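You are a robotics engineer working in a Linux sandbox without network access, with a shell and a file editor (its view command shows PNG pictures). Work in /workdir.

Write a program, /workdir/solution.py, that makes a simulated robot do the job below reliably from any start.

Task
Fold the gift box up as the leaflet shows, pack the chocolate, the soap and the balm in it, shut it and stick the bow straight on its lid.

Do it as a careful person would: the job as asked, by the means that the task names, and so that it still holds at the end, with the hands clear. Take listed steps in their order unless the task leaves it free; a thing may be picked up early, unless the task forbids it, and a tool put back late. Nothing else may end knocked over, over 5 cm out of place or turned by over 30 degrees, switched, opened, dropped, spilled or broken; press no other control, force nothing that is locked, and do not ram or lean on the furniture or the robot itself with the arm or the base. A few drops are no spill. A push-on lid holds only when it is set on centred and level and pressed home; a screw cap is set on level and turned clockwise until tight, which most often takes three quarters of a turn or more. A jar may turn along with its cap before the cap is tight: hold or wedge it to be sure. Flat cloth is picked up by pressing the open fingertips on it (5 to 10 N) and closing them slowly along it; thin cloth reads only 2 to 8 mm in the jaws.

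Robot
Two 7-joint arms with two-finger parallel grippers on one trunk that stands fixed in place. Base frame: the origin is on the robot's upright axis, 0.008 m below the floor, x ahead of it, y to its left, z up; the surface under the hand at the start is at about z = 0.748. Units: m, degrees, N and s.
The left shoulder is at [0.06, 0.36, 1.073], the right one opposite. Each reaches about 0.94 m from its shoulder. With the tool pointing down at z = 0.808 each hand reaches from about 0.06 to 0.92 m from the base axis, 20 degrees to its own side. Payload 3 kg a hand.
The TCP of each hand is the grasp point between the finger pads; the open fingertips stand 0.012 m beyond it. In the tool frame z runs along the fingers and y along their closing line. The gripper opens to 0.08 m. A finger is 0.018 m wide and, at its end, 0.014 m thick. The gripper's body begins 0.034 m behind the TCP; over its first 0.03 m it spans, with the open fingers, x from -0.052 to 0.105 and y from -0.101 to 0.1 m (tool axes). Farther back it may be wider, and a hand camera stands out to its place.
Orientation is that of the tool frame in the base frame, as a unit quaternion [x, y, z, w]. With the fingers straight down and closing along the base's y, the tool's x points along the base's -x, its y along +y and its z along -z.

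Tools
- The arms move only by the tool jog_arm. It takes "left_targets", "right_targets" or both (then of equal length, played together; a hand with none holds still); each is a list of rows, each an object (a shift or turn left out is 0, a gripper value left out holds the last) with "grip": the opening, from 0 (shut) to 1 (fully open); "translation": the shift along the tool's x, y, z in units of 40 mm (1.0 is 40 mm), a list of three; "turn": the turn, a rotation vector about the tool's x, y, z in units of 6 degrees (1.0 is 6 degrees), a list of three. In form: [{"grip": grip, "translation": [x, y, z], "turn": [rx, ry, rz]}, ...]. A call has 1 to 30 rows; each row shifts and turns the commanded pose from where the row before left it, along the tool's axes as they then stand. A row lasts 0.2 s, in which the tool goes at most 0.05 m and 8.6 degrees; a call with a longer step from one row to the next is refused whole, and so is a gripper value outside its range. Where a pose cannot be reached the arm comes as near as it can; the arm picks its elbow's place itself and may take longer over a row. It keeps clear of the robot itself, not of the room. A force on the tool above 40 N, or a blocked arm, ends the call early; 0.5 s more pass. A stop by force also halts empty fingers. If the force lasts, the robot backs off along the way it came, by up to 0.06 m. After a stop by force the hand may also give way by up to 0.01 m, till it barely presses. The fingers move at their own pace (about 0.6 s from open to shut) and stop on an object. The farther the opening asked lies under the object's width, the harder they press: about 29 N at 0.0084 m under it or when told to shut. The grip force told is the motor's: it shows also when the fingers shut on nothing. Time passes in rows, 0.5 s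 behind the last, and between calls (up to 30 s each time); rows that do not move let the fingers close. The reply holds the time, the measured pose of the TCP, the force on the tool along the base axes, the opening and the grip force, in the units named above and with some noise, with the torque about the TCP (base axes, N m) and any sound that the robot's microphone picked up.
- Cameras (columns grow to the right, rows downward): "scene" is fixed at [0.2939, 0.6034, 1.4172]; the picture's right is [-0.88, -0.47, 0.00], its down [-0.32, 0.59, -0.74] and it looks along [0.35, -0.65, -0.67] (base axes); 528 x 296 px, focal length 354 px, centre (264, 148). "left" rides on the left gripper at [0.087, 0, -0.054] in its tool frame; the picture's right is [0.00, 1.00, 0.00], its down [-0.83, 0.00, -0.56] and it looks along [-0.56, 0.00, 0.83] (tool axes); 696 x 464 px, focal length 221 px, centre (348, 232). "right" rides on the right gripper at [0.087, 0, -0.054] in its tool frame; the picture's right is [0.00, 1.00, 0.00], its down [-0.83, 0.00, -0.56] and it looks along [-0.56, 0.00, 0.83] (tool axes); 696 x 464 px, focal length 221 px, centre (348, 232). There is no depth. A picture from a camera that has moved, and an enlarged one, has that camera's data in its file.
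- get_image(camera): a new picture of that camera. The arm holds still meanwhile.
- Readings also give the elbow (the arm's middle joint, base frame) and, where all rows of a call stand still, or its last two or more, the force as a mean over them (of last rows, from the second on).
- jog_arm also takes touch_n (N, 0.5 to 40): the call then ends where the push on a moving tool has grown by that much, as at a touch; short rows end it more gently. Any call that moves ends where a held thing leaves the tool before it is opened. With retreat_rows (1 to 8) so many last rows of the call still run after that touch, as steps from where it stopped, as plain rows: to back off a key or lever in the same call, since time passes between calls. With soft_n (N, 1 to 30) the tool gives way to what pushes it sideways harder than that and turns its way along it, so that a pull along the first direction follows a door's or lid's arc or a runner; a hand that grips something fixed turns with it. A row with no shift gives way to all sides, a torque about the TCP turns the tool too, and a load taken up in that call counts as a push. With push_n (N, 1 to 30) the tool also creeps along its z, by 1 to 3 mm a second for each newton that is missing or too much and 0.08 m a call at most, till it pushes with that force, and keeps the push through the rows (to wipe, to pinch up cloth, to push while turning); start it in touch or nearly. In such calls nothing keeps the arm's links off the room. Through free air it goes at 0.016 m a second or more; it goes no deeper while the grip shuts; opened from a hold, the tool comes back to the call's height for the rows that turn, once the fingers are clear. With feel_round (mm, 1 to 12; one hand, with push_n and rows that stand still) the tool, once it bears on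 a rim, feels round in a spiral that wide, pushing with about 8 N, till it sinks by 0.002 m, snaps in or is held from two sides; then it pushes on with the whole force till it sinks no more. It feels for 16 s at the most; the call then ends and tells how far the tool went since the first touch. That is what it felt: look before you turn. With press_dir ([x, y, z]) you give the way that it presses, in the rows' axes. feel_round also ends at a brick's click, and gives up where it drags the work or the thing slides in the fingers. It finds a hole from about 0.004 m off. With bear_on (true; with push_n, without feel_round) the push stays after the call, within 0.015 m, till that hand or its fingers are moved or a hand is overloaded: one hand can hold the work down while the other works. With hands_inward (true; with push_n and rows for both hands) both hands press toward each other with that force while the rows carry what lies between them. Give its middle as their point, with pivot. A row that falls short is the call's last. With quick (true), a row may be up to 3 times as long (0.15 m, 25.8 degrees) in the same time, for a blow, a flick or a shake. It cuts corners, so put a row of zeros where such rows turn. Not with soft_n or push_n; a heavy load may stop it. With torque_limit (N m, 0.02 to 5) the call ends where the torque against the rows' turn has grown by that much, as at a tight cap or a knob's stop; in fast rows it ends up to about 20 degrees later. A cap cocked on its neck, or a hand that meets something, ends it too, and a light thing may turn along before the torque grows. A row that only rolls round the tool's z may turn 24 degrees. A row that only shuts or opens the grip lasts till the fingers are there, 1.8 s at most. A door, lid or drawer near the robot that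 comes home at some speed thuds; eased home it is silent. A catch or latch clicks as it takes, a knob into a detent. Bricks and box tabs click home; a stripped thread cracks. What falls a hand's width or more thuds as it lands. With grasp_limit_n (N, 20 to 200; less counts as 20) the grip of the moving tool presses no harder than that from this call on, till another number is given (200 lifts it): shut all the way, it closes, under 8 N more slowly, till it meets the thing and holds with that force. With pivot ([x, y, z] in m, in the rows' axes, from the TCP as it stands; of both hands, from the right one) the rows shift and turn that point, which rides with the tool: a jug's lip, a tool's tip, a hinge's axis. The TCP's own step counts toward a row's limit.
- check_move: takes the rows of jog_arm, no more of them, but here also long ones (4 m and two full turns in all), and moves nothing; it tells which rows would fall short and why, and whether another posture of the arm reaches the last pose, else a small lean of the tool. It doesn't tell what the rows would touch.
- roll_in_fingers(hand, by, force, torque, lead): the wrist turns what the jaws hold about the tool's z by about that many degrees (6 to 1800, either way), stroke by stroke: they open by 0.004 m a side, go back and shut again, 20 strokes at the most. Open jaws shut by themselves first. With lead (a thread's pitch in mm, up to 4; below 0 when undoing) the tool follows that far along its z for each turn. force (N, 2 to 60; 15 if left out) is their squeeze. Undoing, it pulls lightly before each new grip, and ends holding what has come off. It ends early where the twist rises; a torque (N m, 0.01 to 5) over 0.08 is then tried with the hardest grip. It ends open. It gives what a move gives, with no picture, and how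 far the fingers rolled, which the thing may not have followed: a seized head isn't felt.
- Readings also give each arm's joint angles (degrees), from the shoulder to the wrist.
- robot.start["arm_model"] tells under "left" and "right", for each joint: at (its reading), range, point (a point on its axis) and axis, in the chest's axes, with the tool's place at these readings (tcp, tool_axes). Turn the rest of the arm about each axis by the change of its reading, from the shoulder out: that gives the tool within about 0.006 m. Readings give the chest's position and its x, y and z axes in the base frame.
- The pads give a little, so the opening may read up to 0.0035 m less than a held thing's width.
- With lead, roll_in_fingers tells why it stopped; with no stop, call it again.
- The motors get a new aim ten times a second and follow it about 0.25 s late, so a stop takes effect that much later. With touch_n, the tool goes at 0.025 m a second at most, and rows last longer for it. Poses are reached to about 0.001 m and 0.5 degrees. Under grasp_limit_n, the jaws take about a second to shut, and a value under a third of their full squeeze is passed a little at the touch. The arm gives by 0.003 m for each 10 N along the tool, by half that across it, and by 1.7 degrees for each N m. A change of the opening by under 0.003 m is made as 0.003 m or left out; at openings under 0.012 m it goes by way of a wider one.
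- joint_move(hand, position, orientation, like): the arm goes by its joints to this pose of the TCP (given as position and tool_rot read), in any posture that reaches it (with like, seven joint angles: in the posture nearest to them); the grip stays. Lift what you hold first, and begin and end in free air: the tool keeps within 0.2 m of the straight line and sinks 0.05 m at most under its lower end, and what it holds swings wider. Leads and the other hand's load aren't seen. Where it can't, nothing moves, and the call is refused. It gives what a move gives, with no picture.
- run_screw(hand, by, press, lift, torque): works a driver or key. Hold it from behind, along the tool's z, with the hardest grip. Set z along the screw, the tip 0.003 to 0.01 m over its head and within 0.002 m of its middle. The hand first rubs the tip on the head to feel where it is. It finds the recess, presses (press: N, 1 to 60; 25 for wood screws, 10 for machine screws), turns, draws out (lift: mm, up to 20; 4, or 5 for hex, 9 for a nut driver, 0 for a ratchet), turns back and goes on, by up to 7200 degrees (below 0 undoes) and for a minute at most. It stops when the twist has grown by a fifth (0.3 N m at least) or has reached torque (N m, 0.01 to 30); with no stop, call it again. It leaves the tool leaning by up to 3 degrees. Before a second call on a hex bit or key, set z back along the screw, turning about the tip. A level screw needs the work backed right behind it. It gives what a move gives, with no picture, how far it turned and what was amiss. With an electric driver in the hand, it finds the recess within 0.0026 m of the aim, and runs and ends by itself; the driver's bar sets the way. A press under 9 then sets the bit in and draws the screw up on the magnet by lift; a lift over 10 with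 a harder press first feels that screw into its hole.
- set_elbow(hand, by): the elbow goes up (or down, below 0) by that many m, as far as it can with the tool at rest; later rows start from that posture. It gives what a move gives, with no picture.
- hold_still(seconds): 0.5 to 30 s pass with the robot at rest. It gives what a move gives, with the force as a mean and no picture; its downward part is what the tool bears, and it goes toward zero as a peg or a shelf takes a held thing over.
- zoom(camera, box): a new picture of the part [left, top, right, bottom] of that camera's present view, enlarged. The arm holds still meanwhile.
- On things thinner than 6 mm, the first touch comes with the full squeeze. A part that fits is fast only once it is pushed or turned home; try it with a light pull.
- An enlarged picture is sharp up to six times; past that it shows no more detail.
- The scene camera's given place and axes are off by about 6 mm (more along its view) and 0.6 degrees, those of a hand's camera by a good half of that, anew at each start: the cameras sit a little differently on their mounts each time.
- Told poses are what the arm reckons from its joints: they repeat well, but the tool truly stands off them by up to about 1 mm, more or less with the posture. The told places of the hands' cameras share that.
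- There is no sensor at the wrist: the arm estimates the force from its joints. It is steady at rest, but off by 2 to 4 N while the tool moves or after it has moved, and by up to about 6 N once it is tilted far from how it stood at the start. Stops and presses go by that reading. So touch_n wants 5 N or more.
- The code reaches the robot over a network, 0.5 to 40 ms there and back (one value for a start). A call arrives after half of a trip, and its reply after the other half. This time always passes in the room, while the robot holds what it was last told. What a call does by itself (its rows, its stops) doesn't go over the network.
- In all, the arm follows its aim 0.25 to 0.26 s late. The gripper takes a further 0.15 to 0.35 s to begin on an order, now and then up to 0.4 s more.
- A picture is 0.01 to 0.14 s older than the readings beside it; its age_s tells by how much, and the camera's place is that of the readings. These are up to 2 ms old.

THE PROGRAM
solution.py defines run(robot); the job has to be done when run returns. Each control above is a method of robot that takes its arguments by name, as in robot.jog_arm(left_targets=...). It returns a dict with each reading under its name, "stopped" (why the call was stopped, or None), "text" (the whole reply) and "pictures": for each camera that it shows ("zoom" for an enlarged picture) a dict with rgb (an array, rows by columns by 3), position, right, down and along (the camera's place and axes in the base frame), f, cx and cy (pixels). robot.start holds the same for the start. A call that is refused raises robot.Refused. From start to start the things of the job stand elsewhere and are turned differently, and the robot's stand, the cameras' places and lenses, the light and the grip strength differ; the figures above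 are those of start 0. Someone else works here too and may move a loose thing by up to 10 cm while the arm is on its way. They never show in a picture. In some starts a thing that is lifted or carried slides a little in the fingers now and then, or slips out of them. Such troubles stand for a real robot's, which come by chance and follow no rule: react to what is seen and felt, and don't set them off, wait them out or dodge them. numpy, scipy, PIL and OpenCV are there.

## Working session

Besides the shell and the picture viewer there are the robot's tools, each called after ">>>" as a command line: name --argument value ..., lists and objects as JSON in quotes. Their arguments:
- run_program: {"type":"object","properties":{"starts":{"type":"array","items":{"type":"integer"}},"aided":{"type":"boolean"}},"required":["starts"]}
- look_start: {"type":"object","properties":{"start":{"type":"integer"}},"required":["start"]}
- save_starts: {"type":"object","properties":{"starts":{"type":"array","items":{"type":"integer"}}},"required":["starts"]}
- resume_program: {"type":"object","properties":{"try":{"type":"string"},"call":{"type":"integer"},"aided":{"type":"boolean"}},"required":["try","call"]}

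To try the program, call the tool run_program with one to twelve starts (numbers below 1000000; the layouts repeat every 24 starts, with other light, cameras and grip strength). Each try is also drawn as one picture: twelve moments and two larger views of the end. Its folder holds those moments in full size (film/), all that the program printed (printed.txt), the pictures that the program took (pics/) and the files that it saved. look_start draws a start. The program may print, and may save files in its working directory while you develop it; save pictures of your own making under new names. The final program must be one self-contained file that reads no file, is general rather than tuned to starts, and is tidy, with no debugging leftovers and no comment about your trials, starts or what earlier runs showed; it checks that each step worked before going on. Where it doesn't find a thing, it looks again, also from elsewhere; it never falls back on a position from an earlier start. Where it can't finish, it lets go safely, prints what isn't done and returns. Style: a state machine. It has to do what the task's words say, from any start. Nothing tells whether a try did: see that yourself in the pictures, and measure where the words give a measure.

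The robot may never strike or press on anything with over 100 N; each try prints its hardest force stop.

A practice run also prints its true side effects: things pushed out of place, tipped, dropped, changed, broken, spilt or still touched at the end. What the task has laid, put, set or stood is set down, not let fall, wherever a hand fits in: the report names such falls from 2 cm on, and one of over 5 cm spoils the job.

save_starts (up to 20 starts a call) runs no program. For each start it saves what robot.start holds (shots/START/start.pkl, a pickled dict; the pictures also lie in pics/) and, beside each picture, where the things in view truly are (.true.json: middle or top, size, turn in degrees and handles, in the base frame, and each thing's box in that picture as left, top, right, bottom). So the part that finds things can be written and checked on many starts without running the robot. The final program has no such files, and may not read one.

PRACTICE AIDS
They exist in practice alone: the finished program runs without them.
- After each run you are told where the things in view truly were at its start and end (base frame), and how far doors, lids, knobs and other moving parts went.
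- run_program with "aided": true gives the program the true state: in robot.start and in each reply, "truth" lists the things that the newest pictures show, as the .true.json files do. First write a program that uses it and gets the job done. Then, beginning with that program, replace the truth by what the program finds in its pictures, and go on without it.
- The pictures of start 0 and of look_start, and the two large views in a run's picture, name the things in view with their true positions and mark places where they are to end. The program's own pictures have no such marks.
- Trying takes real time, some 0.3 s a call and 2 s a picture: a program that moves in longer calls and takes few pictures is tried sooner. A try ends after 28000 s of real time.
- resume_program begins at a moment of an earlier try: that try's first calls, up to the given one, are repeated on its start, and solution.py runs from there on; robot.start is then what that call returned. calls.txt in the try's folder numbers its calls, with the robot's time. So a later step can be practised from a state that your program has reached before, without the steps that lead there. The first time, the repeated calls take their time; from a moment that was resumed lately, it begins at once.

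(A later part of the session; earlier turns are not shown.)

View /workdir/tmp/m.png

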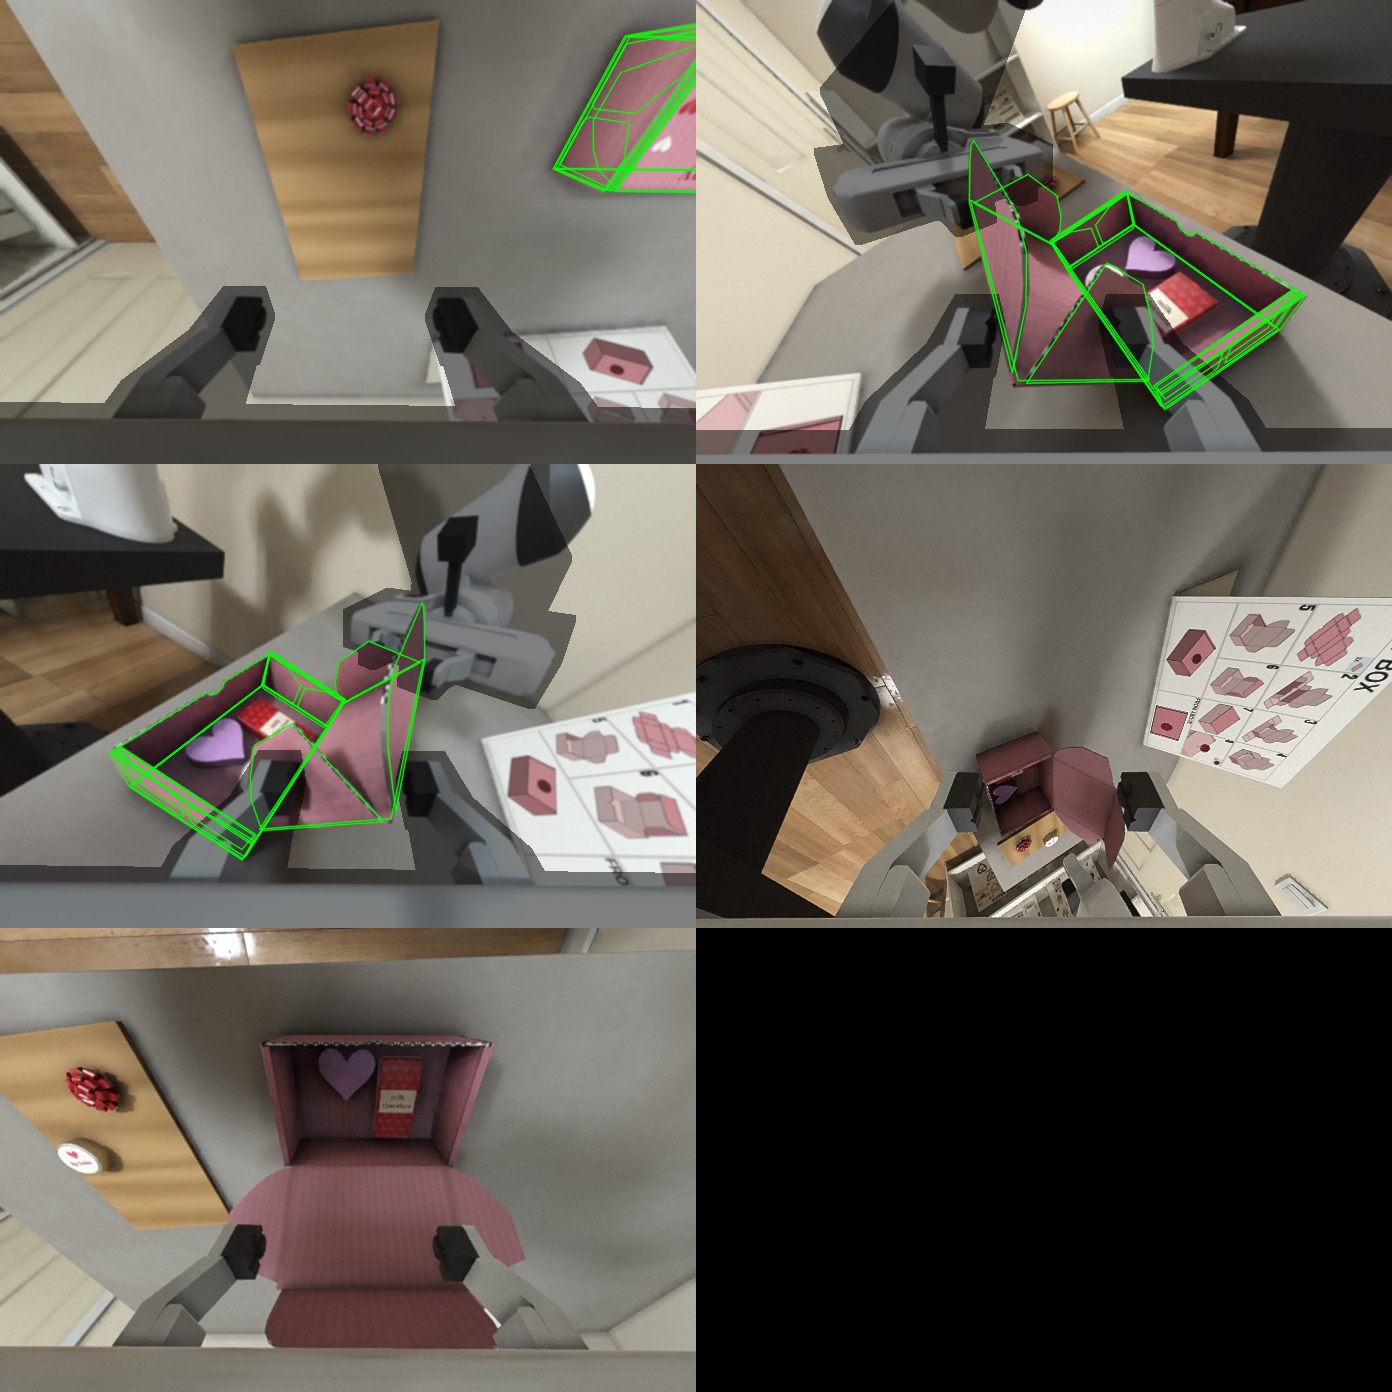

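```bash
cd /workdir && ls && wc -l src/*.py && cat dry2.py
```

```text
__pycache__
build.py
dry.py
dry2.py
ed.py
exp.py
geo.py
job.py
kin.py
last.sh
lib.py
lk.py
mk.sh
mont.py
opt.py
opt1.py
pics
runs
sb.sh
shots
show.sh
solution.py
src
st.py
st2.py
start0
t1.py
t1_045.py
t1_051.py
t_side.py
tmp
tr.py
ut.py
vis.py
  209 src/a_base.py
  398 src/b_eyes.py
  144 src/c_moves.py
  744 src/d_job.py
   68 src/dev.py
 1563 total
"""dry2.py STARTS.. : kinematic run of the aided build; prints warnings merged over the starts"""
import sys,pickle,os,inspect,collections
os.environ['OMP_NUM_THREADS']=os.environ['OPENBLAS_NUM_THREADS']='1'
import numpy as np
from lib import *
import kin,dry,ut
rd=lambda n:open('/workdir/src/'+n).read()
HEAD=rd('a_base.py')+rd('b_eyes.py')+rd('c_moves.py'); JOB=rd('d_job.py'); SRC=HEAD+JOB+rd('dev.py'); FIRST=HEAD.count('\n')
EDGE={0: (0.434, 0.0), 1: (0.452, 5.0), 2: (0.426, 2.5), 3: (0.452, -2.5), 4: (0.456, 7.0), 5: (0.48, -4.5), 6: (0.484, -2.25), 7: (0.476, -4.25), 8: (0.452, -2.5), 9: (0.43, -1.0), 10: (0.486, -6.0), 11: (0.462, 1.0), 12: (0.474, -2.75), 13: (0.49, -4.5), 14: (0.462, -1.5), 15: (0.484, -3.0), 16: (0.486, 0.75), 17: (0.454, -0.75), 18: (0.492, -3.25), 19: (0.47, -2.25), 20: (0.498, -2.5), 21: (0.466, 3.5), 22: (0.47, 6.0), 23: (0.426, 1.25)}
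class D(dry.Dry):
    def where(s):
        f=sys._getframe(); out=None
        while f:
            if f.f_code.co_filename=='solution.py' and f.f_code.co_name!='run': out=(f.f_lineno-FIRST,f.f_code.co_name)
            f=f.f_back
        return out
    def report(s,note):
        if note: s.W[note.split()[0][0]+'.SHORT']=(-1000*float(note.split()[-1]) if note[-1].isdigit() else -1,0)
        for n,(d,i) in s.W.items(): s.warn.append((s.where(),n,d))
    def joint_move(s,hand,position,orientation,like=None):
        q0=s.q[hand]; c=(A(*position),Rot.from_quat(orientation).as_matrix()); q1,e=dry.near(hand,*c,like); s.W={}
        for f in np.linspace(0,1,9)[1:]:
            s.q[hand]=q0+(q1-q0)*f; s.c[hand]=kin.fk(hand,s.q[hand])[:2]; s.check([hand])
        s.c[hand]=c; s.report('JM SHORT' if e>0.002 else ''); s.t+=3
        s.phases[hand].append({'at':s.where(),'like':tuple(like),'poses':[c],'q':[q1],'o':s.B and s.B.o}); return s.read()
    def check(s,hs,i=0):
        dry.Dry.check(s,hs,i)
        if sys._getframe(1).f_code.co_name=='jog_arm':
            for h in hs: s.phases[h][-1]['poses'].append(s.c[h]); s.phases[h][-1]['q'].append(s.q[h])
    def read(s):
        r=dry.Dry.read(s); r['text']='t: '+r['text'][3:]
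        if sys._getframe(1).f_code.co_filename.endswith('dry.py'): r['text']+='\nheard: click'
        return r
def one(a):
    k,geom=a
    os.makedirs(f'/workdir/tmp/d{k}',exist_ok=True); os.chdir(f'/workdir/tmp/d{k}')
    G={}; exec(compile(SRC,'solution.py','exec'),G)
    R=D(*dry.start([str(k)])); R.warn=[]; R.geom=geom; R.start.update({n:kin.ST[n] for n in('chest position','arm_model')}); R.phases={h:[{'at':(0,'start'),'like':None,'poses':[R.c[h]],'q':[R.q[h]]}] for h in kin.M}
    class B: pass
    def shape(job,**kw):
        b=B(); b.o=job.box.origin/1000; b.R=rot(Z,job.box.yaw); R.note_(b,**kw); G['ANG'].update(kw)
    G.update(DRY=True,dev_shape=shape,dev_state=lambda *a:0,dev_thing=lambda *a:0,dev_reading=lambda r:0)
    G['dev_truth'](R.start); E=G['Eyes']; tf=G['true_frame']; Fr=G['Frame']; packed={}
    class V: balance=lambda s:0
    def cal(s,*a): s.box=tf()
    def furn(s,v):
        o=s.box.origin; s.edge=Fr(A(EDGE[k][0]*1000+4,o[1],o[2]),EDGE[k][1]-90); s.board=tf('chocolate').moved(-43.5,69.5); s.board.origin[2]=o[2]
    def gift(s,v,n,around,reach):
        t=tf(n); t.origin[2]=G['TRUTH'][n]['foot_top_z'][0]*1000
        if n in packed: t=s.box.moved(*G['GIFTS'][n].place)
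        if np.abs(t.origin-around)[:2].max()<reach: s.gifts[n]=t; return t
    E.view=lambda s,side:V(); E.overlay=E.calibrate=cal; E.find_furniture=furn; E.find_gift=gift; E.fit=lambda s,v,f:s.folds.update(f)
    G['dev_thing']=lambda j,n:packed.update({n:1}); G['Job'].holds=lambda s,n:True; G['dev_end']=lambda j:0
    def stop(j): raise SystemError
    G['dev_setback']=stop
    try: G['run'](R)
    except SystemError: print(k,'setback in',G['STATE'][0])
    pass; return k,R.warn,R.t,R.phases
if __name__=='__main__':
    from multiprocessing import Pool
    geom='-g' in sys.argv; ks=[int(x) for x in sys.argv[1:] if x[0]!='-'] or range(24)
    res=Pool().map(one,[(k,geom) for k in ks]); W=collections.defaultdict(dict)
    for k,w,t,_ in res:
        for at,n,d in w: W[at,n][k]=min(d,W[at,n].get(k,99))
    L=collections.defaultdict(list)
    for (at,n),v in sorted(W.items()): k=min(v,key=v.get); L[at].append(f'{n}:{v[k]:.0f}'+(f'(s{k} x{len(v)})' if len(ks)>1 else ''))
    for at,l in L.items(): print(*at,*l)
    print('t',round(res[0][2])); pickle.dump({k:p for k,_,_,p in res},open('/workdir/tmp/phases.pkl','wb'))
```

```bash
cd /workdir && cat src/a_base.py src/c_moves.py
```

```text
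"""Folds a gift box from its flat blank, packs three gifts, shuts it and sticks a bow on it.

Lengths are in millimetres and angles in degrees. The box's frame sits in the middle of its
floor: u to the right, v to the back (toward the lid) and z up. Hand poses are written for the
right hand in that frame; the left hand takes them in the mirrored frame.
"""
from collections import Counter, defaultdict, namedtuple

import cv2
import numpy as np
from scipy import ndimage
from scipy.spatial.transform import Rotation

RIGHT, LEFT = 1, -1
HAND = {RIGHT: "right", LEFT: "left"}
X, Y, Z = np.eye(3)


class Setback(Exception):
    """A step did not come out as it should."""


# ---------------------------------------------------------------------------------- geometry

def vec(*values):
    return np.array(values, float)


def unit(v):
    return v / np.linalg.norm(v, axis=-1, keepdims=True)


def rot(axis, angle):
    return cv2.Rodrigues(unit(axis) * np.radians(angle))[0]


def wrap(angle, period=360):
    return (angle + period / 2) % period - period / 2


def slope(angle):
    """The direction that rises by this angle from v, over the top toward the front."""
    return rot(X, angle) @ Y


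def axes(z, x):
    """Tool axes with the fingers along z and the camera on the side of x."""
    z = unit(z)
    x = unit(x - z * (x @ z))
    return np.column_stack([x, np.cross(z, x), z])


class Pose(namedtuple("Pose", "p R width", defaults=[0])):
    """Place of the TCP, tool axes and jaw opening."""

    def opened(self, width):
        return self._replace(width=width)

    def shifted(self, u=0, v=0, z=0):
        return self._replace(p=self.p + (u, v, z))

    def backed(self, distance):
        return self._replace(p=self.p - self.R[:, 2] * distance)

    def tipped(self, angle, v):
        """Turned about the line along u that lies on the table at v."""
        turn = rot(X, angle)
        return Pose(turn @ (self.p - Y * v) + Y * v, turn @ self.R, self.width)


def touching(point, R, spot, width=0):
    """The pose that brings a spot of the hand (tool axes) to a point."""
    return Pose(vec(*point) - R @ spot, R, width)


class Frame(namedtuple("Frame", "origin yaw side", defaults=[RIGHT])):
    """An upright frame in the robot's base frame; u is mirrored for the left hand."""

    def of(self, side):
        return self._replace(side=side)

    def point(self, p):
        return self.origin + (np.asarray(p) * (self.side, 1, 1)) @ rot(Z, self.yaw).T

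    def local(self, p):
        return (p - self.origin) @ rot(Z, self.yaw) * (self.side, 1, 1)

    def moved(self, u=0, v=0, z=0, yaw=0):
        return Frame(self.point((u, v, z)), self.yaw + yaw, self.side)

    def toward(self, other, share):
        return Frame(self.origin + (other.origin - self.origin) * share,
                     self.yaw + wrap(other.yaw - self.yaw) * share, self.side)

    def pose(self, pose):
        R = np.diag([self.side, 1, 1]) @ pose.R @ np.diag([1, self.side, 1])
        return Pose(self.point(pose.p), rot(Z, self.yaw) @ R, pose.width)

    def path(self, *poses):
        """The way of this frame's hand through the poses, as Arms.move takes it."""
        return {self.side: [self.pose(pose) for pose in poses]}


# -------------------------------------------------------------------------------------- arms

class Arms:
    """Moves the hands through poses in the base frame and keeps the newest readings."""

    def __init__(self, robot):
        self.robot = robot
        self.reading = robot.start
        self.clicks = 0
        self.aim = {side: self.pose(side) for side in HAND}

    def note(self, reading):
        self.reading = reading
        dev_reading(reading)  #DEV
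        for line in reading["text"].splitlines():
            if line.startswith("heard"):
                self.clicks += line.count("click")

    def pose(self, side):
        R = Rotation.from_quat(self.reading[HAND[side] + "_tool_rot"]).as_matrix()
        return Pose(vec(*self.reading[HAND[side] + "_position"]) * 1000, R, self.width(side))

    def width(self, side):
        return self.reading[HAND[side] + "_width"] * 1000

    def force(self, side):
        return vec(*self.reading[HAND[side] + "_force"])

    def elbow(self, side):
        return vec(*self.reading[HAND[side] + "_elbow"]) * 1000

    def shoulder(self, side):
        joint = self.robot.start["arm_model"][HAND[side]]["point"][1]
        return (vec(*self.robot.start["chest position"]) + joint) * 1000

    def wait(self, seconds):
        self.note(self.robot.hold_still(seconds=seconds))

    def swing(self, side, pose, posture):
        """Goes to the pose by the joints, into the posture nearest to the given one."""
        self.note(self.robot.joint_move(
            hand=HAND[side], position=(pose.p / 1000).tolist(),
            orientation=Rotation.from_matrix(pose.R).as_quat().tolist(), like=list(posture)))
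        self.aim[side] = pose.opened(self.aim[side].width)
        if self.reading["stopped"]:
            self.resume()
            raise Setback(self.reading["stopped"])

    def resume(self):
        """After a stop the rows go on from where the hands are."""
        self.aim = {side: self.pose(side).opened(self.aim[side].width) for side in HAND}

    def move(self, paths, step=45, turn=8.4, jolts=0, **options):
        """Takes the hands through their poses in step. True if a touch ended the move.

        It goes on after as many stops by force as there are jolts to be expected.
        """
        rows = self.divide(paths, step, turn)
        while rows:
            now, rows = rows[:30], rows[30:]
            targets = {HAND[side] + "_targets": [self.row(side, row[side]) for row in now]
                       for side in paths}
            self.note(self.robot.jog_arm(**targets, **options))
            reason = self.reading["stopped"]
            if not reason and "out of reach" in self.reading["text"]:
                reason = "a pose is out of reach"
            if not reason:
                continue
            self.resume()
            jolts -= "passed its limit" in reason
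            if "left the tool" in reason or ("passed its limit" in reason and jolts >= 0):
                rest = now[int(reason.split()[3]) - 1:] + rows
                rows = self.divide({side: [row[side] for row in rest] for side in paths},
                                   step, turn)
            elif "as much as was asked" in reason:
                return True
            else:
                raise Setback(reason.split(" (the readings")[0].split(";")[0])
        return False

    def divide(self, paths, step, turn):
        """Cuts the paths into rows no longer than step and turn."""
        rows, here = [], self.aim
        for goals in zip(*paths.values()):
            goals = dict(zip(paths, goals))
            shift = {side: goal.p - here[side].p for side, goal in goals.items()}
            twist = {side: Rotation.from_matrix(here[side].R.T @ goal.R).as_rotvec()
                     for side, goal in goals.items()}
            count = 1 + int(0.9999 * max(
                max(np.linalg.norm(shift[side]) / step,
                    np.degrees(np.linalg.norm(twist[side])) / turn) for side in goals))
            for share in np.arange(1, count + 1) / count:
                rows.append({side: Pose(here[side].p + shift[side] * share,
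                                        here[side].R @ cv2.Rodrigues(twist[side] * share)[0],
                                        goal.width) for side, goal in goals.items()})
            here = goals
        return rows

    def row(self, side, pose):
        last, self.aim[side] = self.aim[side], pose
        twist = Rotation.from_matrix(last.R.T @ pose.R).as_rotvec()
        return {"translation": (last.R.T @ (pose.p - last.p) / 40).tolist(),
                "turn": (np.degrees(twist) / 6).tolist(),
                "grip": float(np.clip(pose.width / 80, 0, 1))}


# -------------------------------------------------------------------------------- hand poses

TIP = vec(0, 0, 12)
UPRIGHT = axes(-Z, -Y)
INWARD = axes(-Z, -X)
OUTWARD = axes(-Z, X)
CLEAR = vec(290, -40, 230)
OVERVIEW = Pose(vec(20, 10, 190), UPRIGHT, 80)
SIDE_VIEW = Pose(vec(240, -20, 130), rot(Y, 45) @ INWARD)

# Joint angles near which an arm has room for each kind of work.
POSTURES = {
    ("front", LEFT): (-45, 74, 94, 135, -94, 109, 4),
    ("hold", LEFT): (-88, 55, 92, 152, -87, 39, -19),
    ("ears", LEFT): (-43, -5, 25, 147, 78, 63, 43),
    ("tuck", LEFT): (-91, 58, 99, 136, -58, 75, -47),
    ("wing", LEFT): (-11, 18, -16, 120, 50, 99, -118),
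    ("nip", LEFT): (-46, 28, 20, 114, 43, 104, 9),
    ("prop", LEFT): (-61, 26, 45, 119, 30, 87, 42),
    ("lid", RIGHT): (-65, 42, 78, 145, 85, 45, -49),
    ("ears", RIGHT): (-10, 6, 35, 136, 102, 33, 44),
    ("hold", RIGHT): (-26, 24, 64, 134, -65, 19, -5),
    ("upright", RIGHT): (-69, 50, 94, 130, -55, 67, 54),
    ("wing", RIGHT): (-80, 80, 83, 130, -15, 54, -56),
    ("nip", RIGHT): (-70, 55, 68, 122, 28, 68, 32),
    ("cup", RIGHT): (-79, 55, 97, 146, -102, 54, -8),
}


def leaning(angle):
    """Tool axes with the camera in front and the wrist leaning outward."""
    return rot(Y, angle) @ UPRIGHT


def rake(height):
    """Shut fingertips in the corner between the side flap and the back ear of the blank."""
    return touching((154, 62, height), rot(X, 15) @ UPRIGHT, (9, 0, 12))


def front_pinch(angle):
    """Jaws on the far end of the front wall, which stands at this angle."""
    along = slope(180 - angle)
    return Pose(vec(-62, -56, 0) + along * 48, axes(X * 0.5 - along, X))


def lid_pinch(back, lid):
    """Jaws on the flat wing, from the side, for these angles of back wall and lid."""
    along = slope(back + lid)
    return Pose(vec(118, 56, 0) + slope(back) * 60 + along * 72, axes(along * 0.15 - X, -along))


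def front_hold(angle=90):
    """Jaws on the near end of the front wall, from above."""
    return Pose(vec(60, -56, 47), rot(Y, 15) @ OUTWARD).tipped(90 - angle, -56)


def ear_push(end, angle, reach=36, gap=0):
    """Shut fingers on the outer face of the front (end -1) or back (end 1) ear."""
    if end < 0:
        R = rot(Z, -25) @ rot(Y, 58) @ INWARD
    else:
        R = rot(Z, -5) @ rot(Y, 68) @ INWARD @ rot(Z, -6)
    turn = rot(Z, -angle * end)
    normal = turn @ Y * end
    room = 1 + gap + 14 * abs(normal @ R[:, 1]) + 9 * abs(normal @ R[:, 0])
    return touching(vec(83.5, 56 * end, 37) + turn @ X * reach + normal * room, R, TIP)


def ear_nip(u, v, width):
    """One fingertip on the folded back ear at (u, v), the other behind the back wall."""
    R = rot(Y, 66) @ INWARD @ rot(Z, -10)
    return touching((u, v, 34), R, (0, -width / 2, 12), width)


def flap_lift(angle, reach=103):
    """Shut fingertips under the side flap, which stands at this angle."""
    R = rot(Z, -20) @ rot(Y, 40) @ INWARD
    return touching(vec(85.7, -30, 0) + rot(Y, -angle) @ (reach, 0, -1), R, (9, 0, 12))


def flap_push(u, z):
    """The back of the inner finger of the open hand at (u, z)."""
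    return touching((u, -8, z), leaning(25), (0, 42, 12), 56)


def flap_roll(angle, reach, lean, width=None):
    """The inner finger on the inner wall, rolled over by angle; the other on the outer wall."""
    a = np.radians(angle)
    u = 85.7 - 4.7 * np.sin(a / 2) - reach * np.sin(a) + 0.75 * np.cos(a)
    z = 60 + 4.7 * np.cos(a / 2) + reach * np.cos(a) + 0.75 * np.sin(a)
    width = width or (86.5 - u) / np.cos(np.radians(lean))
    return touching((u, -8, z), leaning(lean), (0, width / 2, 12), width)


def astride(z, width):
    """The hand astride the doubled side wall."""
    return Pose(vec(83.4, -8, z), UPRIGHT, width)


def tuck_pinch(lid, tuck):
    """Jaws on the tuck flap; here and below, lid is the lid's slope."""
    along = slope(lid + tuck)
    return Pose(HINGE + X * 45 + slope(lid) * 110 + along * 46, axes(-along, X))


def wing_pinch(lid, wing):
    """Jaws on the wing, which is folded by this angle."""
    along = rot(slope(lid), -wing) @ X
    R = axes(-along - slope(lid) * np.tan(np.radians(25)), along)
    return Pose(HINGE + X * 77.5 + slope(lid) * 76 + along * 39, R)


def wing_nip(lid, u, depth=35, gap=0):
    """One fingertip holds the wing in at u, the other spans the ridge of lid and tuck flap."""
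    span = np.clip(lid + 40, 116, 177)
    down = slope(span + 90)
    skew = np.radians(np.interp(lid, (66, 120), (20, 35)))
    R = axes(-X + down * np.tan(skew), slope(span))
    width = (46.7 + gap) / np.cos(skew)
    point = HINGE + X * u + slope(lid) * 110 + down * 46 + slope(lid + 90) * (depth - 35)
    return touching(point, R, (0, -width / 2, 12), width)


def back_prop(v=56.5):
    """Shut fingers behind the back wall, from the side."""
    return touching((51, v, 42), rot(Z, 22) @ rot(Y, 64) @ INWARD, (9, -14, 12))


def tuck_cup(lid, tuck, reach, width=None):
    """One fingertip bends the tuck flap in, the other rests on the lid."""
    R = axes(slope(305), X)
    tuck_normal, lid_normal = slope(lid + tuck + 90), slope(lid + 90)
    point = X * -30 + slope(lid) * 110 + slope(lid + tuck) * reach
    point -= tuck_normal * (0.75 + 14 * max(0, tuck_normal @ R[:, 1]))
    width = width or (point @ lid_normal + 0.75) / (R[:, 1] @ lid_normal)
    return touching(HINGE + point, R, (0, width / 2, 12), width)


def lid_press(lid):
    """The rear fingertip alone on the lid, near its front edge."""
    point = HINGE - X * 30 + slope(lid) * 98 - slope(lid + 90) * 0.75
    return touching(point, axes(slope(305), X), (0, -22.5, 12), 45)
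```

```bash
cd /workdir && cat src/b_eyes.py
```

```text
# ------------------------------------------------------------------------------------ shapes

CARD = 1.5
BOARD = vec(170, 280, 8)
HINGE = vec(0, 56, 60)


def outline(*corners, mirrored=False):
    """Points along a polygon, counterclockwise and at most 5 mm apart."""
    if mirrored:
        corners += tuple((-x, y) for x, y in corners[::-1] if x)
    corners = vec(*corners)
    return np.vstack([np.linspace(a, b, int(np.linalg.norm(b - a) / 5) + 1, endpoint=False)
                      for a, b in zip(corners, np.roll(corners, -1, 0))])


# The panels of the blank: along their crease, and away from it.
FLOOR = outline((85.7, 0), (85.7, 112), mirrored=True)
FRONT = outline((83.5, 0), (83.5, 60), (10, 60), (7, 53), (0, 50), mirrored=True)
BACK = outline((83.5, 0), (83.5, 60), mirrored=True)
LID = outline((77.5, 0), (77.5, 110), mirrored=True)
TUCK = outline((74, 0), (74, 35), (68, 49), (54, 55), mirrored=True)
EAR = outline((2.3, 0), (58.5, 0), (56.5, 27), (42.5, 52.5), (6, 52.5), (2.3, 48.5))
WING = outline((3, 0), (106, 0), (87, 52.5), (50, 52.5), (27, 37), (12, 22))
SIDE = {"outer": outline((56, 0), (56, 60), mirrored=True),
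        "top": outline((55, 0), (55, 4.7), mirrored=True),
        "inner": outline((54, 0), (51, 59.5), mirrored=True)}


def panels(folds):
    """The rim and the normal of each panel in the box's frame, for these angles of the folds."""
    def add(rim, origin, along, away):
        found.append((origin + rim @ (along, away), np.cross(along, away)))
        return origin + away * rim[:, 1].max()

    def add_flaps(rim, name, origin, up, u):
        for side in HAND:
            away = rot(up, -side * folds[name, side] * (-1 if name == "front ear" else 1)) @ X
            add(rim, origin + X * side * u, up, away * side)

    found = []
    add(FLOOR, Y * -56, X, Y)
    add(FRONT, Y * -56, X, slope(180 - folds["front"]))
    add_flaps(EAR, "front ear", Y * -56, slope(180 - folds["front"]), 83.5)
    hinge = add(BACK, Y * 56, X, slope(folds["back"]))
    add_flaps(EAR, "back ear", Y * 56, slope(folds["back"]), 83.5)
    ridge = add(LID, hinge, X, slope(folds["lid"]))
    add_flaps(WING, "wing", hinge, slope(folds["lid"]), 77.5)
    add(TUCK, ridge, X, slope(folds["lid"] + folds["tuck"]))
    for side in HAND:
        crease, angle = X * side * 85.7, 0
        for name, rim in SIDE.items():
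            angle += folds[name, side]
            crease = add(rim, crease, Y, rot(Y, -side * angle) @ X * side)
    return found


def oblong(width, length):
    return outline((width / 2, -length / 2), (width / 2, length / 2), mirrored=True)


ROUND = np.linspace(0, 2 * np.pi, 32, endpoint=False) + 0.1
DISC = np.column_stack([np.cos(ROUND), np.sin(ROUND)]) / 2
HEART = np.column_stack([-27 * np.sin(ROUND) ** 3, sum(
    size * np.cos(k * ROUND) for k, size in enumerate((4.3, 21.9, -8.4, -3.4, -1.7)))])

# What a thing looks like from above: its rim, the colour in which it stands out and by how
# much, the heights of its contour toward the camera and away from it, the turn after which
# it looks the same, and the least score at which it counts as seen.
Look = namedtuple("Look", "rim colour contrast near far period least")
LOOKS = {
    "chocolate": Look(oblong(42, 85), "red", 0.8, 0, 16, 180, 0.48),
    "soap": Look(HEART, "lilac", 0.2, 0, 18, 360, 0.48),
    "balm": Look(DISC * 44, "white", 0.3, 17, 17, 1, 0.83),
    "bow": Look(DISC * 44, "red", 0.6, 5, 13, 1, 0.55),
    "board": Look(oblong(*BOARD[:2])[2::5], "brown", 0.4, 0, 8, 180, 0.4),
    "edge": Look(oblong(700, 0)[145::3], "grey", 0.25, 0, 0, 360, 0.35),
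}


# -------------------------------------------------------------------------------------- eyes

def block(*layers):
    """The corners of a solid, from layers of (z, least x, most x, least y, most y)."""
    return vec(*[(x, y, z) for z, *spans in layers for x in spans[:2] for y in spans[2:]])


def hand_solids(hand):
    solids = [block((-33, -20, 20, -102, 102), (-125, -32, 32, -102, 102))]
    for sign in (-1, 1):
        for layers in (((13, -10, 10, -1, 15), (-8, -10, 10, -1, 18)),
                       ((-8, -10, 10, 0, 18), (-25, -12, 12, 0, 27), (-37, -12, 12, 0, 27))):
            solids.append((block(*layers) + Y * hand.width / 2) * (1, sign, 1))
    return [solid @ hand.R.T + hand.p for solid in solids]


def arm_solids(hand, elbow):
    camera = block((-45, -54, 110, -22, 22), (-88, -54, 110, -22, 22))
    wrist = block((-100, -50, 50, -50, 50), (-270, -75, 75, -75, 75))
    camera, wrist = (solid @ hand.R.T + hand.p for solid in (camera, wrist))
    return [camera, wrist, np.vstack([wrist[4:], elbow + 60 * np.eye(3), elbow - 60 * np.eye(3)])]


def climb(score, start, steps, rounds):
    """Pattern search for the best score, halving the steps from round to round."""
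    best, top = vec(*start), score(vec(*start))
    for scale in 0.5 ** np.arange(rounds):
        for _ in range(6):
            before = top
            for step in np.vstack([np.diag(steps), -np.diag(steps)]) * scale:
                if (value := score(best + step)) > top:
                    best, top = best + step, value
            if top == before:
                break
    return best


def grid(*ranges):
    return np.stack(np.meshgrid(*ranges), axis=-1).reshape(-1, len(ranges)).astype(float)


ANYWHERE = grid(range(-120, 121, 40), range(-160, 161, 40), range(-30, 31, 15))


class Camera:
    """What is known of a hand's camera: its colour cast and how it is off on its mount."""

    def __init__(self):
        self.tint = np.ones(3, np.float32)
        self.mount = np.zeros(6)


class View:
    """A picture, with the parts marked that the robot does not hide."""

    def __init__(self, camera, picture, solids):
        self.camera = camera
        self.position = vec(*picture["position"]) * 1000
        self.axes = vec(picture["right"], picture["down"], picture["along"])
        self.focal, self.middle = picture["f"], vec(picture["cx"], picture["cy"]) - 0.5
        self.rgb = cv2.GaussianBlur(picture["rgb"].astype(np.float32), (0, 0), 0.8) + 4
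        hulls = [cv2.convexHull(np.float32(self.project(solid))) for solid in solids
                 if np.any((solid - self.position) @ self.axes[2] > 10)]
        self.free = cv2.dilate(self.paint(hulls), np.ones((7, 7))) == 0

    def project(self, points):
        mount = self.camera.mount
        turn = cv2.Rodrigues(np.radians(mount[3:]))[0]
        seen = (points - self.position) @ (turn @ self.axes).T - mount[:3]
        return seen[..., :2] / np.maximum(seen[..., 2:], 10) * self.focal + self.middle

    def paint(self, polygons, shrink=1):
        image = np.zeros(self.rgb[::shrink, ::shrink].shape[:2], np.uint8)
        for polygon in polygons:
            cv2.fillPoly(image, [np.int32(polygon * 8 / shrink)], 1, shift=3)
        return image

    def colour(self, name):
        """How much of a colour each pixel has; nan where the robot is in the way."""
        r, g, b = cv2.split(self.rgb / self.camera.tint)
        mean = (r + g + b) / 3
        image = {"card": lambda: r + b - 2 * g,
                 "pink": lambda: (r + b - 2 * g) / mean,
                 "red": lambda: (r - g) / mean,
                 "lilac": lambda: np.maximum(b - g, 0) / mean,
                 "white": lambda: np.log(np.minimum(g, b)),
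                 "brown": lambda: np.maximum(g - b, 0) / mean,
                 "grey": lambda: 0.3 * np.log(mean) - abs(r - b) / mean}[name]()
        return np.where(self.free, image, np.nan)

    @staticmethod
    def sample(image, pixels):
        return ndimage.map_coordinates(image, (pixels[..., 1], pixels[..., 0]), order=1,
                                       cval=np.nan)

    def balance(self):
        """Takes the table for grey."""
        pixels = self.project(grid(range(500, 850, 8), range(-450, 550, 8), [740]))
        rgb = np.column_stack([self.sample(np.where(self.free, channel, np.nan), pixels)
                               for channel in cv2.split(self.rgb)])
        rgb = rgb[rgb.min(axis=1) > 30]
        chroma, tint = rgb / rgb.mean(axis=1, keepdims=True), np.ones(3)
        for reach in (0.2, 0.1, 0.05, 0.05):
            tint = np.median(chroma[np.linalg.norm(chroma - tint, axis=1) < reach], axis=0)
        self.camera.tint = np.float32(tint)

    def rims(self, box, shape):
        """Where the rims of the panels' faces lie in the picture."""
        eye = box.local(self.position)
        faces = [rim + normal * np.sign(normal @ (eye - rim[0])) * CARD / 2
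                 for rim, normal in shape]
        pixels = self.project(box.point(np.vstack(faces)))
        return np.split(pixels, np.cumsum([len(face) for face in faces[:-1]]))

    def contour(self, rims, reach):
        """For the rim points on the box's contour: index, normal, and distance to the card's end."""
        normals = []
        for rim in rims:
            ahead = np.roll(rim, -1, 0) - np.roll(rim, 1, 0) + 1e-9
            normals.append(unit(ahead[:, ::-1] * (1, -1))
                           * np.sign(cv2.contourArea(np.float32(rim), True)))
        points, normals = np.vstack(rims), np.vstack(normals)
        cover = self.sample(np.float32(self.paint(rims)),
                            points + vec(-3, 2.5, 5)[:, None, None] * normals)
        index = np.flatnonzero((cover[0] > 0.9) & (cover[1] + cover[2] < 0.1))
        offsets = np.arange(-reach - 1, reach + 1.1, 0.25)
        rays = points[index, None] + offsets[:, None] * normals[index, None]
        card, pink = (self.sample(self.colour(name), rays) for name in ("card", "pink"))
        fall = np.nan_to_num(card[:, :-8] - card[:, 8:]) * (pink[:, :-8] - pink[:, 8:] > 0.07)
        fall *= (pink[:, :-8] > 0.15) & (pink[:, 8:] < 0.35)
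        distance = np.where(fall.max(axis=1) > 4, offsets[4:-4][fall.argmax(axis=1)], 99)
        seen = np.isfinite(card).all(axis=1)
        return index[seen], normals[index[seen]], distance[seen]


class Eyes:
    """Keeps track of the box, its folds, the gifts, their board and the table's edge."""

    def __init__(self, robot, arms):
        self.robot, self.arms = robot, arms
        self.cameras = {side: Camera() for side in HAND}
        self.box = Frame(vec(600, 190, 740), -90)
        self.folds = defaultdict(float)
        self.gifts = {}
        self.board = self.edge = None

    def view(self, side, reading=None):
        reading = reading or self.robot.get_image(camera=HAND[side])
        dev_picture(self, side, reading)  #DEV
        other, elbow = self.arms.pose(-side), self.arms.elbow(-side)
        solids = hand_solids(self.arms.pose(side)) + hand_solids(other) + arm_solids(other, elbow)
        return View(self.cameras[side], reading["pictures"][HAND[side]], solids)

    def look(self, *sides, folds=None, held=False):
        """Finds the box anew, and the angles of the folds for which an expected one is given.

        A box that is held stays where the hand has it.
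        """
        views, box = [self.view(side) for side in sides], self.box
        self.fit(views, folds or {})
        if held:
            self.box = box
        return views

    def fit(self, views, folds):
        self.folds.update(folds)
        guess, names, fits = (self.box, self.folds), list(folds), []
        for starts in (None, np.zeros((1, 3)), ANYWHERE):
            if starts is not None:
                self.overlay(views, names, starts)
            for reach in (8, 5, 3, 3):
                share = self.align(views, names, reach)
            fits.append((share, self.box, self.folds))
            self.box, self.folds = guess
            if starts is not None and share > 0.8:
                break
        share, *found = max(fits, key=lambda fit: fit[0])
        dev_fit(self, found, folds, share)  #DEV
        if share < 0.6:
            raise Setback("the box is not seen as expected")
        self.box, self.folds = found

    def calibrate(self, views):
        """Finds the flat blank, and from it the table's height and the cameras' mounts."""
        for reach in (10, 8, 6, 3, 3):
            share = self.align(views, [], reach, calibrating=True)
        dev_fit(self, (self.box, self.folds), {}, share)  #DEV
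        if share < 0.8:
            raise Setback("the flat blank is not seen")

    def varied(self, change, names):
        """The box's frame and folds after a change of x, y, yaw and the named folds."""
        folds = self.folds.copy()
        for name, angle in zip(names, change[3:]):
            folds[name] += angle
        return Frame(self.box.origin + (*change[:2], 0), self.box.yaw + change[2]), folds

    def overlay(self, views, names, starts):
        """Lays the box roughly over the pink of the pictures."""
        def score(change):
            box, folds = self.varied(change, names)
            shape = panels(folds)
            return sum(np.sum(gain * view.paint(view.rims(box, shape), 3))
                       for view, gain in zip(views, gains)) - 0.3 * np.sum(abs(change))

        gains = [np.nan_to_num(np.clip(view.colour("pink")[::3, ::3] * 8 - 1.7, -1, 1))
                 for view in views]
        start = max(np.pad(starts, ((0, 0), (0, len(names)))), key=score)
        best = climb(score, start, [16, 16, 8] + [24] * len(names), 4)
        self.box, self.folds = self.varied(best, names)

    def align(self, views, names, reach, calibrating=False):
        """One least-squares step that draws the box's contour onto the card's.

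        When calibrating, the table's height and the cameras' mounts are corrected too.
        Returns the share of the contour that was found.
        """
        def gaps(change):
            box, folds = self.varied(change, names)
            shape = panels(folds)
            if calibrating:
                box = box.moved(z=change[-13])
                for camera, mount in zip(self.cameras.values(), mounts + change[-12:].reshape(2, 6)):
                    camera.mount = mount
            return np.hstack([np.sum(np.vstack(view.rims(box, shape))[index] * normals, axis=1)
                              for view, (index, normals, _) in zip(views, contours)])

        mounts = vec(*[camera.mount for camera in self.cameras.values()])
        doubts, strays = [10, 10, 5] + [10] * len(names), [0] * (3 + len(names))
        if calibrating:
            doubts += [10] + [2, 2, 3, 0.25, 0.25, 0.25] * 2
            strays += [0, *mounts.flat]
        contours = [view.contour(view.rims(self.box, panels(self.folds)), reach) for view in views]
        wanted = np.hstack([distance for *_, distance in contours])
        change, here = np.zeros(len(doubts)), gaps(np.zeros(len(doubts)))
        slopes = np.column_stack([gaps(step / 10) - here for step in np.eye(len(doubts))]) * 10
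        stiffness = np.diag(1 / vec(*doubts) ** 2)
        for width in np.linspace(reach / 2, 0.7, 5):
            weights = (wanted < 99) / (1 + ((wanted - slopes @ change) / width) ** 2)
            change = np.linalg.solve(slopes.T * weights @ slopes + stiffness,
                                     slopes.T @ (weights * wanted) - stiffness @ strays)
        found = np.sum(abs(wanted - gaps(change) + here) < 2)
        self.last = contours, wanted - slopes @ change  #DEV
        self.box, self.folds = self.varied(change, names)
        if calibrating:
            self.box = self.box.moved(z=change[-13])
        return found / max(len(wanted), 50)

    def level(self, places):
        """The height of what a gift would lie on at these places: table, board or box."""
        table = self.box.origin[2] - CARD / 2
        points = np.pad(places, ((0, 0), (0, 1)))
        in_box = np.all(abs(self.box.local(points)[:, :2]) < (80, 55), axis=1)
        level = table + in_box * (CARD + HINGE[2] * (self.folds["lid"] > 160))
        if self.board:
            level += BOARD[2] * np.all(abs(self.board.local(points)[:, :2]) < BOARD[:2] / 2, axis=1)
        return level

    def locate(self, views, name, places, spacing, strictness=1):
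        """The frame in which a thing stands out best, from rows of (x, y, yaw), or None."""
        def scores(places, gap):
            turns = np.exp(1j * np.radians(places[:, 2:]))
            points = places[:, :2] @ (1, 1j)
            points, outward = points[:, None] + rim * turns, normals * turns
            level, total, count = self.level(places[:, :2])[:, None], 0, 0
            for view, image in zip(views, images):
                far = ((points - view.position[:2] @ (1, 1j)) * outward.conj()).real > 0
                z = level + np.where(far, look.far, look.near)
                inner, outer = (view.sample(image, view.project(np.dstack([at.real, at.imag, z])))
                                for at in (points - outward * gap, points + outward * gap))
                contrast = np.tanh((inner - outer) / look.contrast * 1.5)
                total, count = total + np.nansum(contrast, 1), count + np.isfinite(contrast).sum(1)
            return total / np.maximum(count, 0.8 * len(rim))

        look = LOOKS[name]
        rim = look.rim @ (1, 1j)
        normals = np.exp(1j * np.angle(np.roll(rim, 1) - np.roll(rim, -1))) * 1j
        images = [view.colour(look.colour) for view in views]
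        best = places[np.argmax(np.hstack([
            scores(part, spacing) for part in np.array_split(places, 1 + len(places) // 4000)]))]
        size = vec(1, 1, np.degrees(1 / abs(rim).max()) * (look.period > 1))
        for gap in (spacing * 0.7, 3, 2):
            near = best + grid(*[np.linspace(-gap, gap, 9)] * 3) * size
            best = near[np.argmax(scores(near, gap) + scores(near, gap / 2))]
        frame = Frame(vec(*best[:2], self.level(best[None, :2])[0]), best[2])
        dev_gift(self, name, frame, scores(best[None], 4)[0])  #DEV
        return frame if scores(best[None], 4)[0] > look.least * strictness else None

    def find_furniture(self, views):
        """Finds the table's edge and the board with the gifts."""
        self.board = None
        places = grid(range(380, 561, 6), [100], range(-102, -77))
        self.edge = self.locate(views, "edge", places, 6)
        places = grid(range(520, 821, 12), range(-420, 60, 12), range(-180, 0, 6))
        self.board = self.locate(views, "board", places, 12)
        if not (self.edge and self.board):
            raise Setback("the table's edge or the board is not seen")

    def board_corners(self):
        return self.board.point(grid((-0.5, 0.5), (-0.5, 0.5), [0]) * BOARD)

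    def find_gift(self, views, name, around, reach, strictness=1):
        """Looks for a gift within reach of a point. Returns its frame if it is seen."""
        steps = np.arange(-reach, reach + 1, 5)
        places = grid(steps + around[0], steps + around[1], range(0, LOOKS[name].period, 12))
        if name == "bow" and "chocolate" in self.gifts and self.folds["lid"] < 160:
            beside = abs(self.gifts["chocolate"].local(places)[:, :2]) > (30, 50)
            places = places[beside.any(axis=1)]
        frame = self.locate(views, name, places[places[:, 0] < 890], 5, strictness)
        if frame and name == "bow":
            # The rosette shows no direction: it lies square to the board or the lid under it.
            on_lid = frame.origin[2] > self.box.origin[2] + HINGE[2] / 2
            frame = frame._replace(yaw=(self.box if on_lid else self.board).yaw)
        if frame:
            self.gifts[name] = frame
        return frame
```

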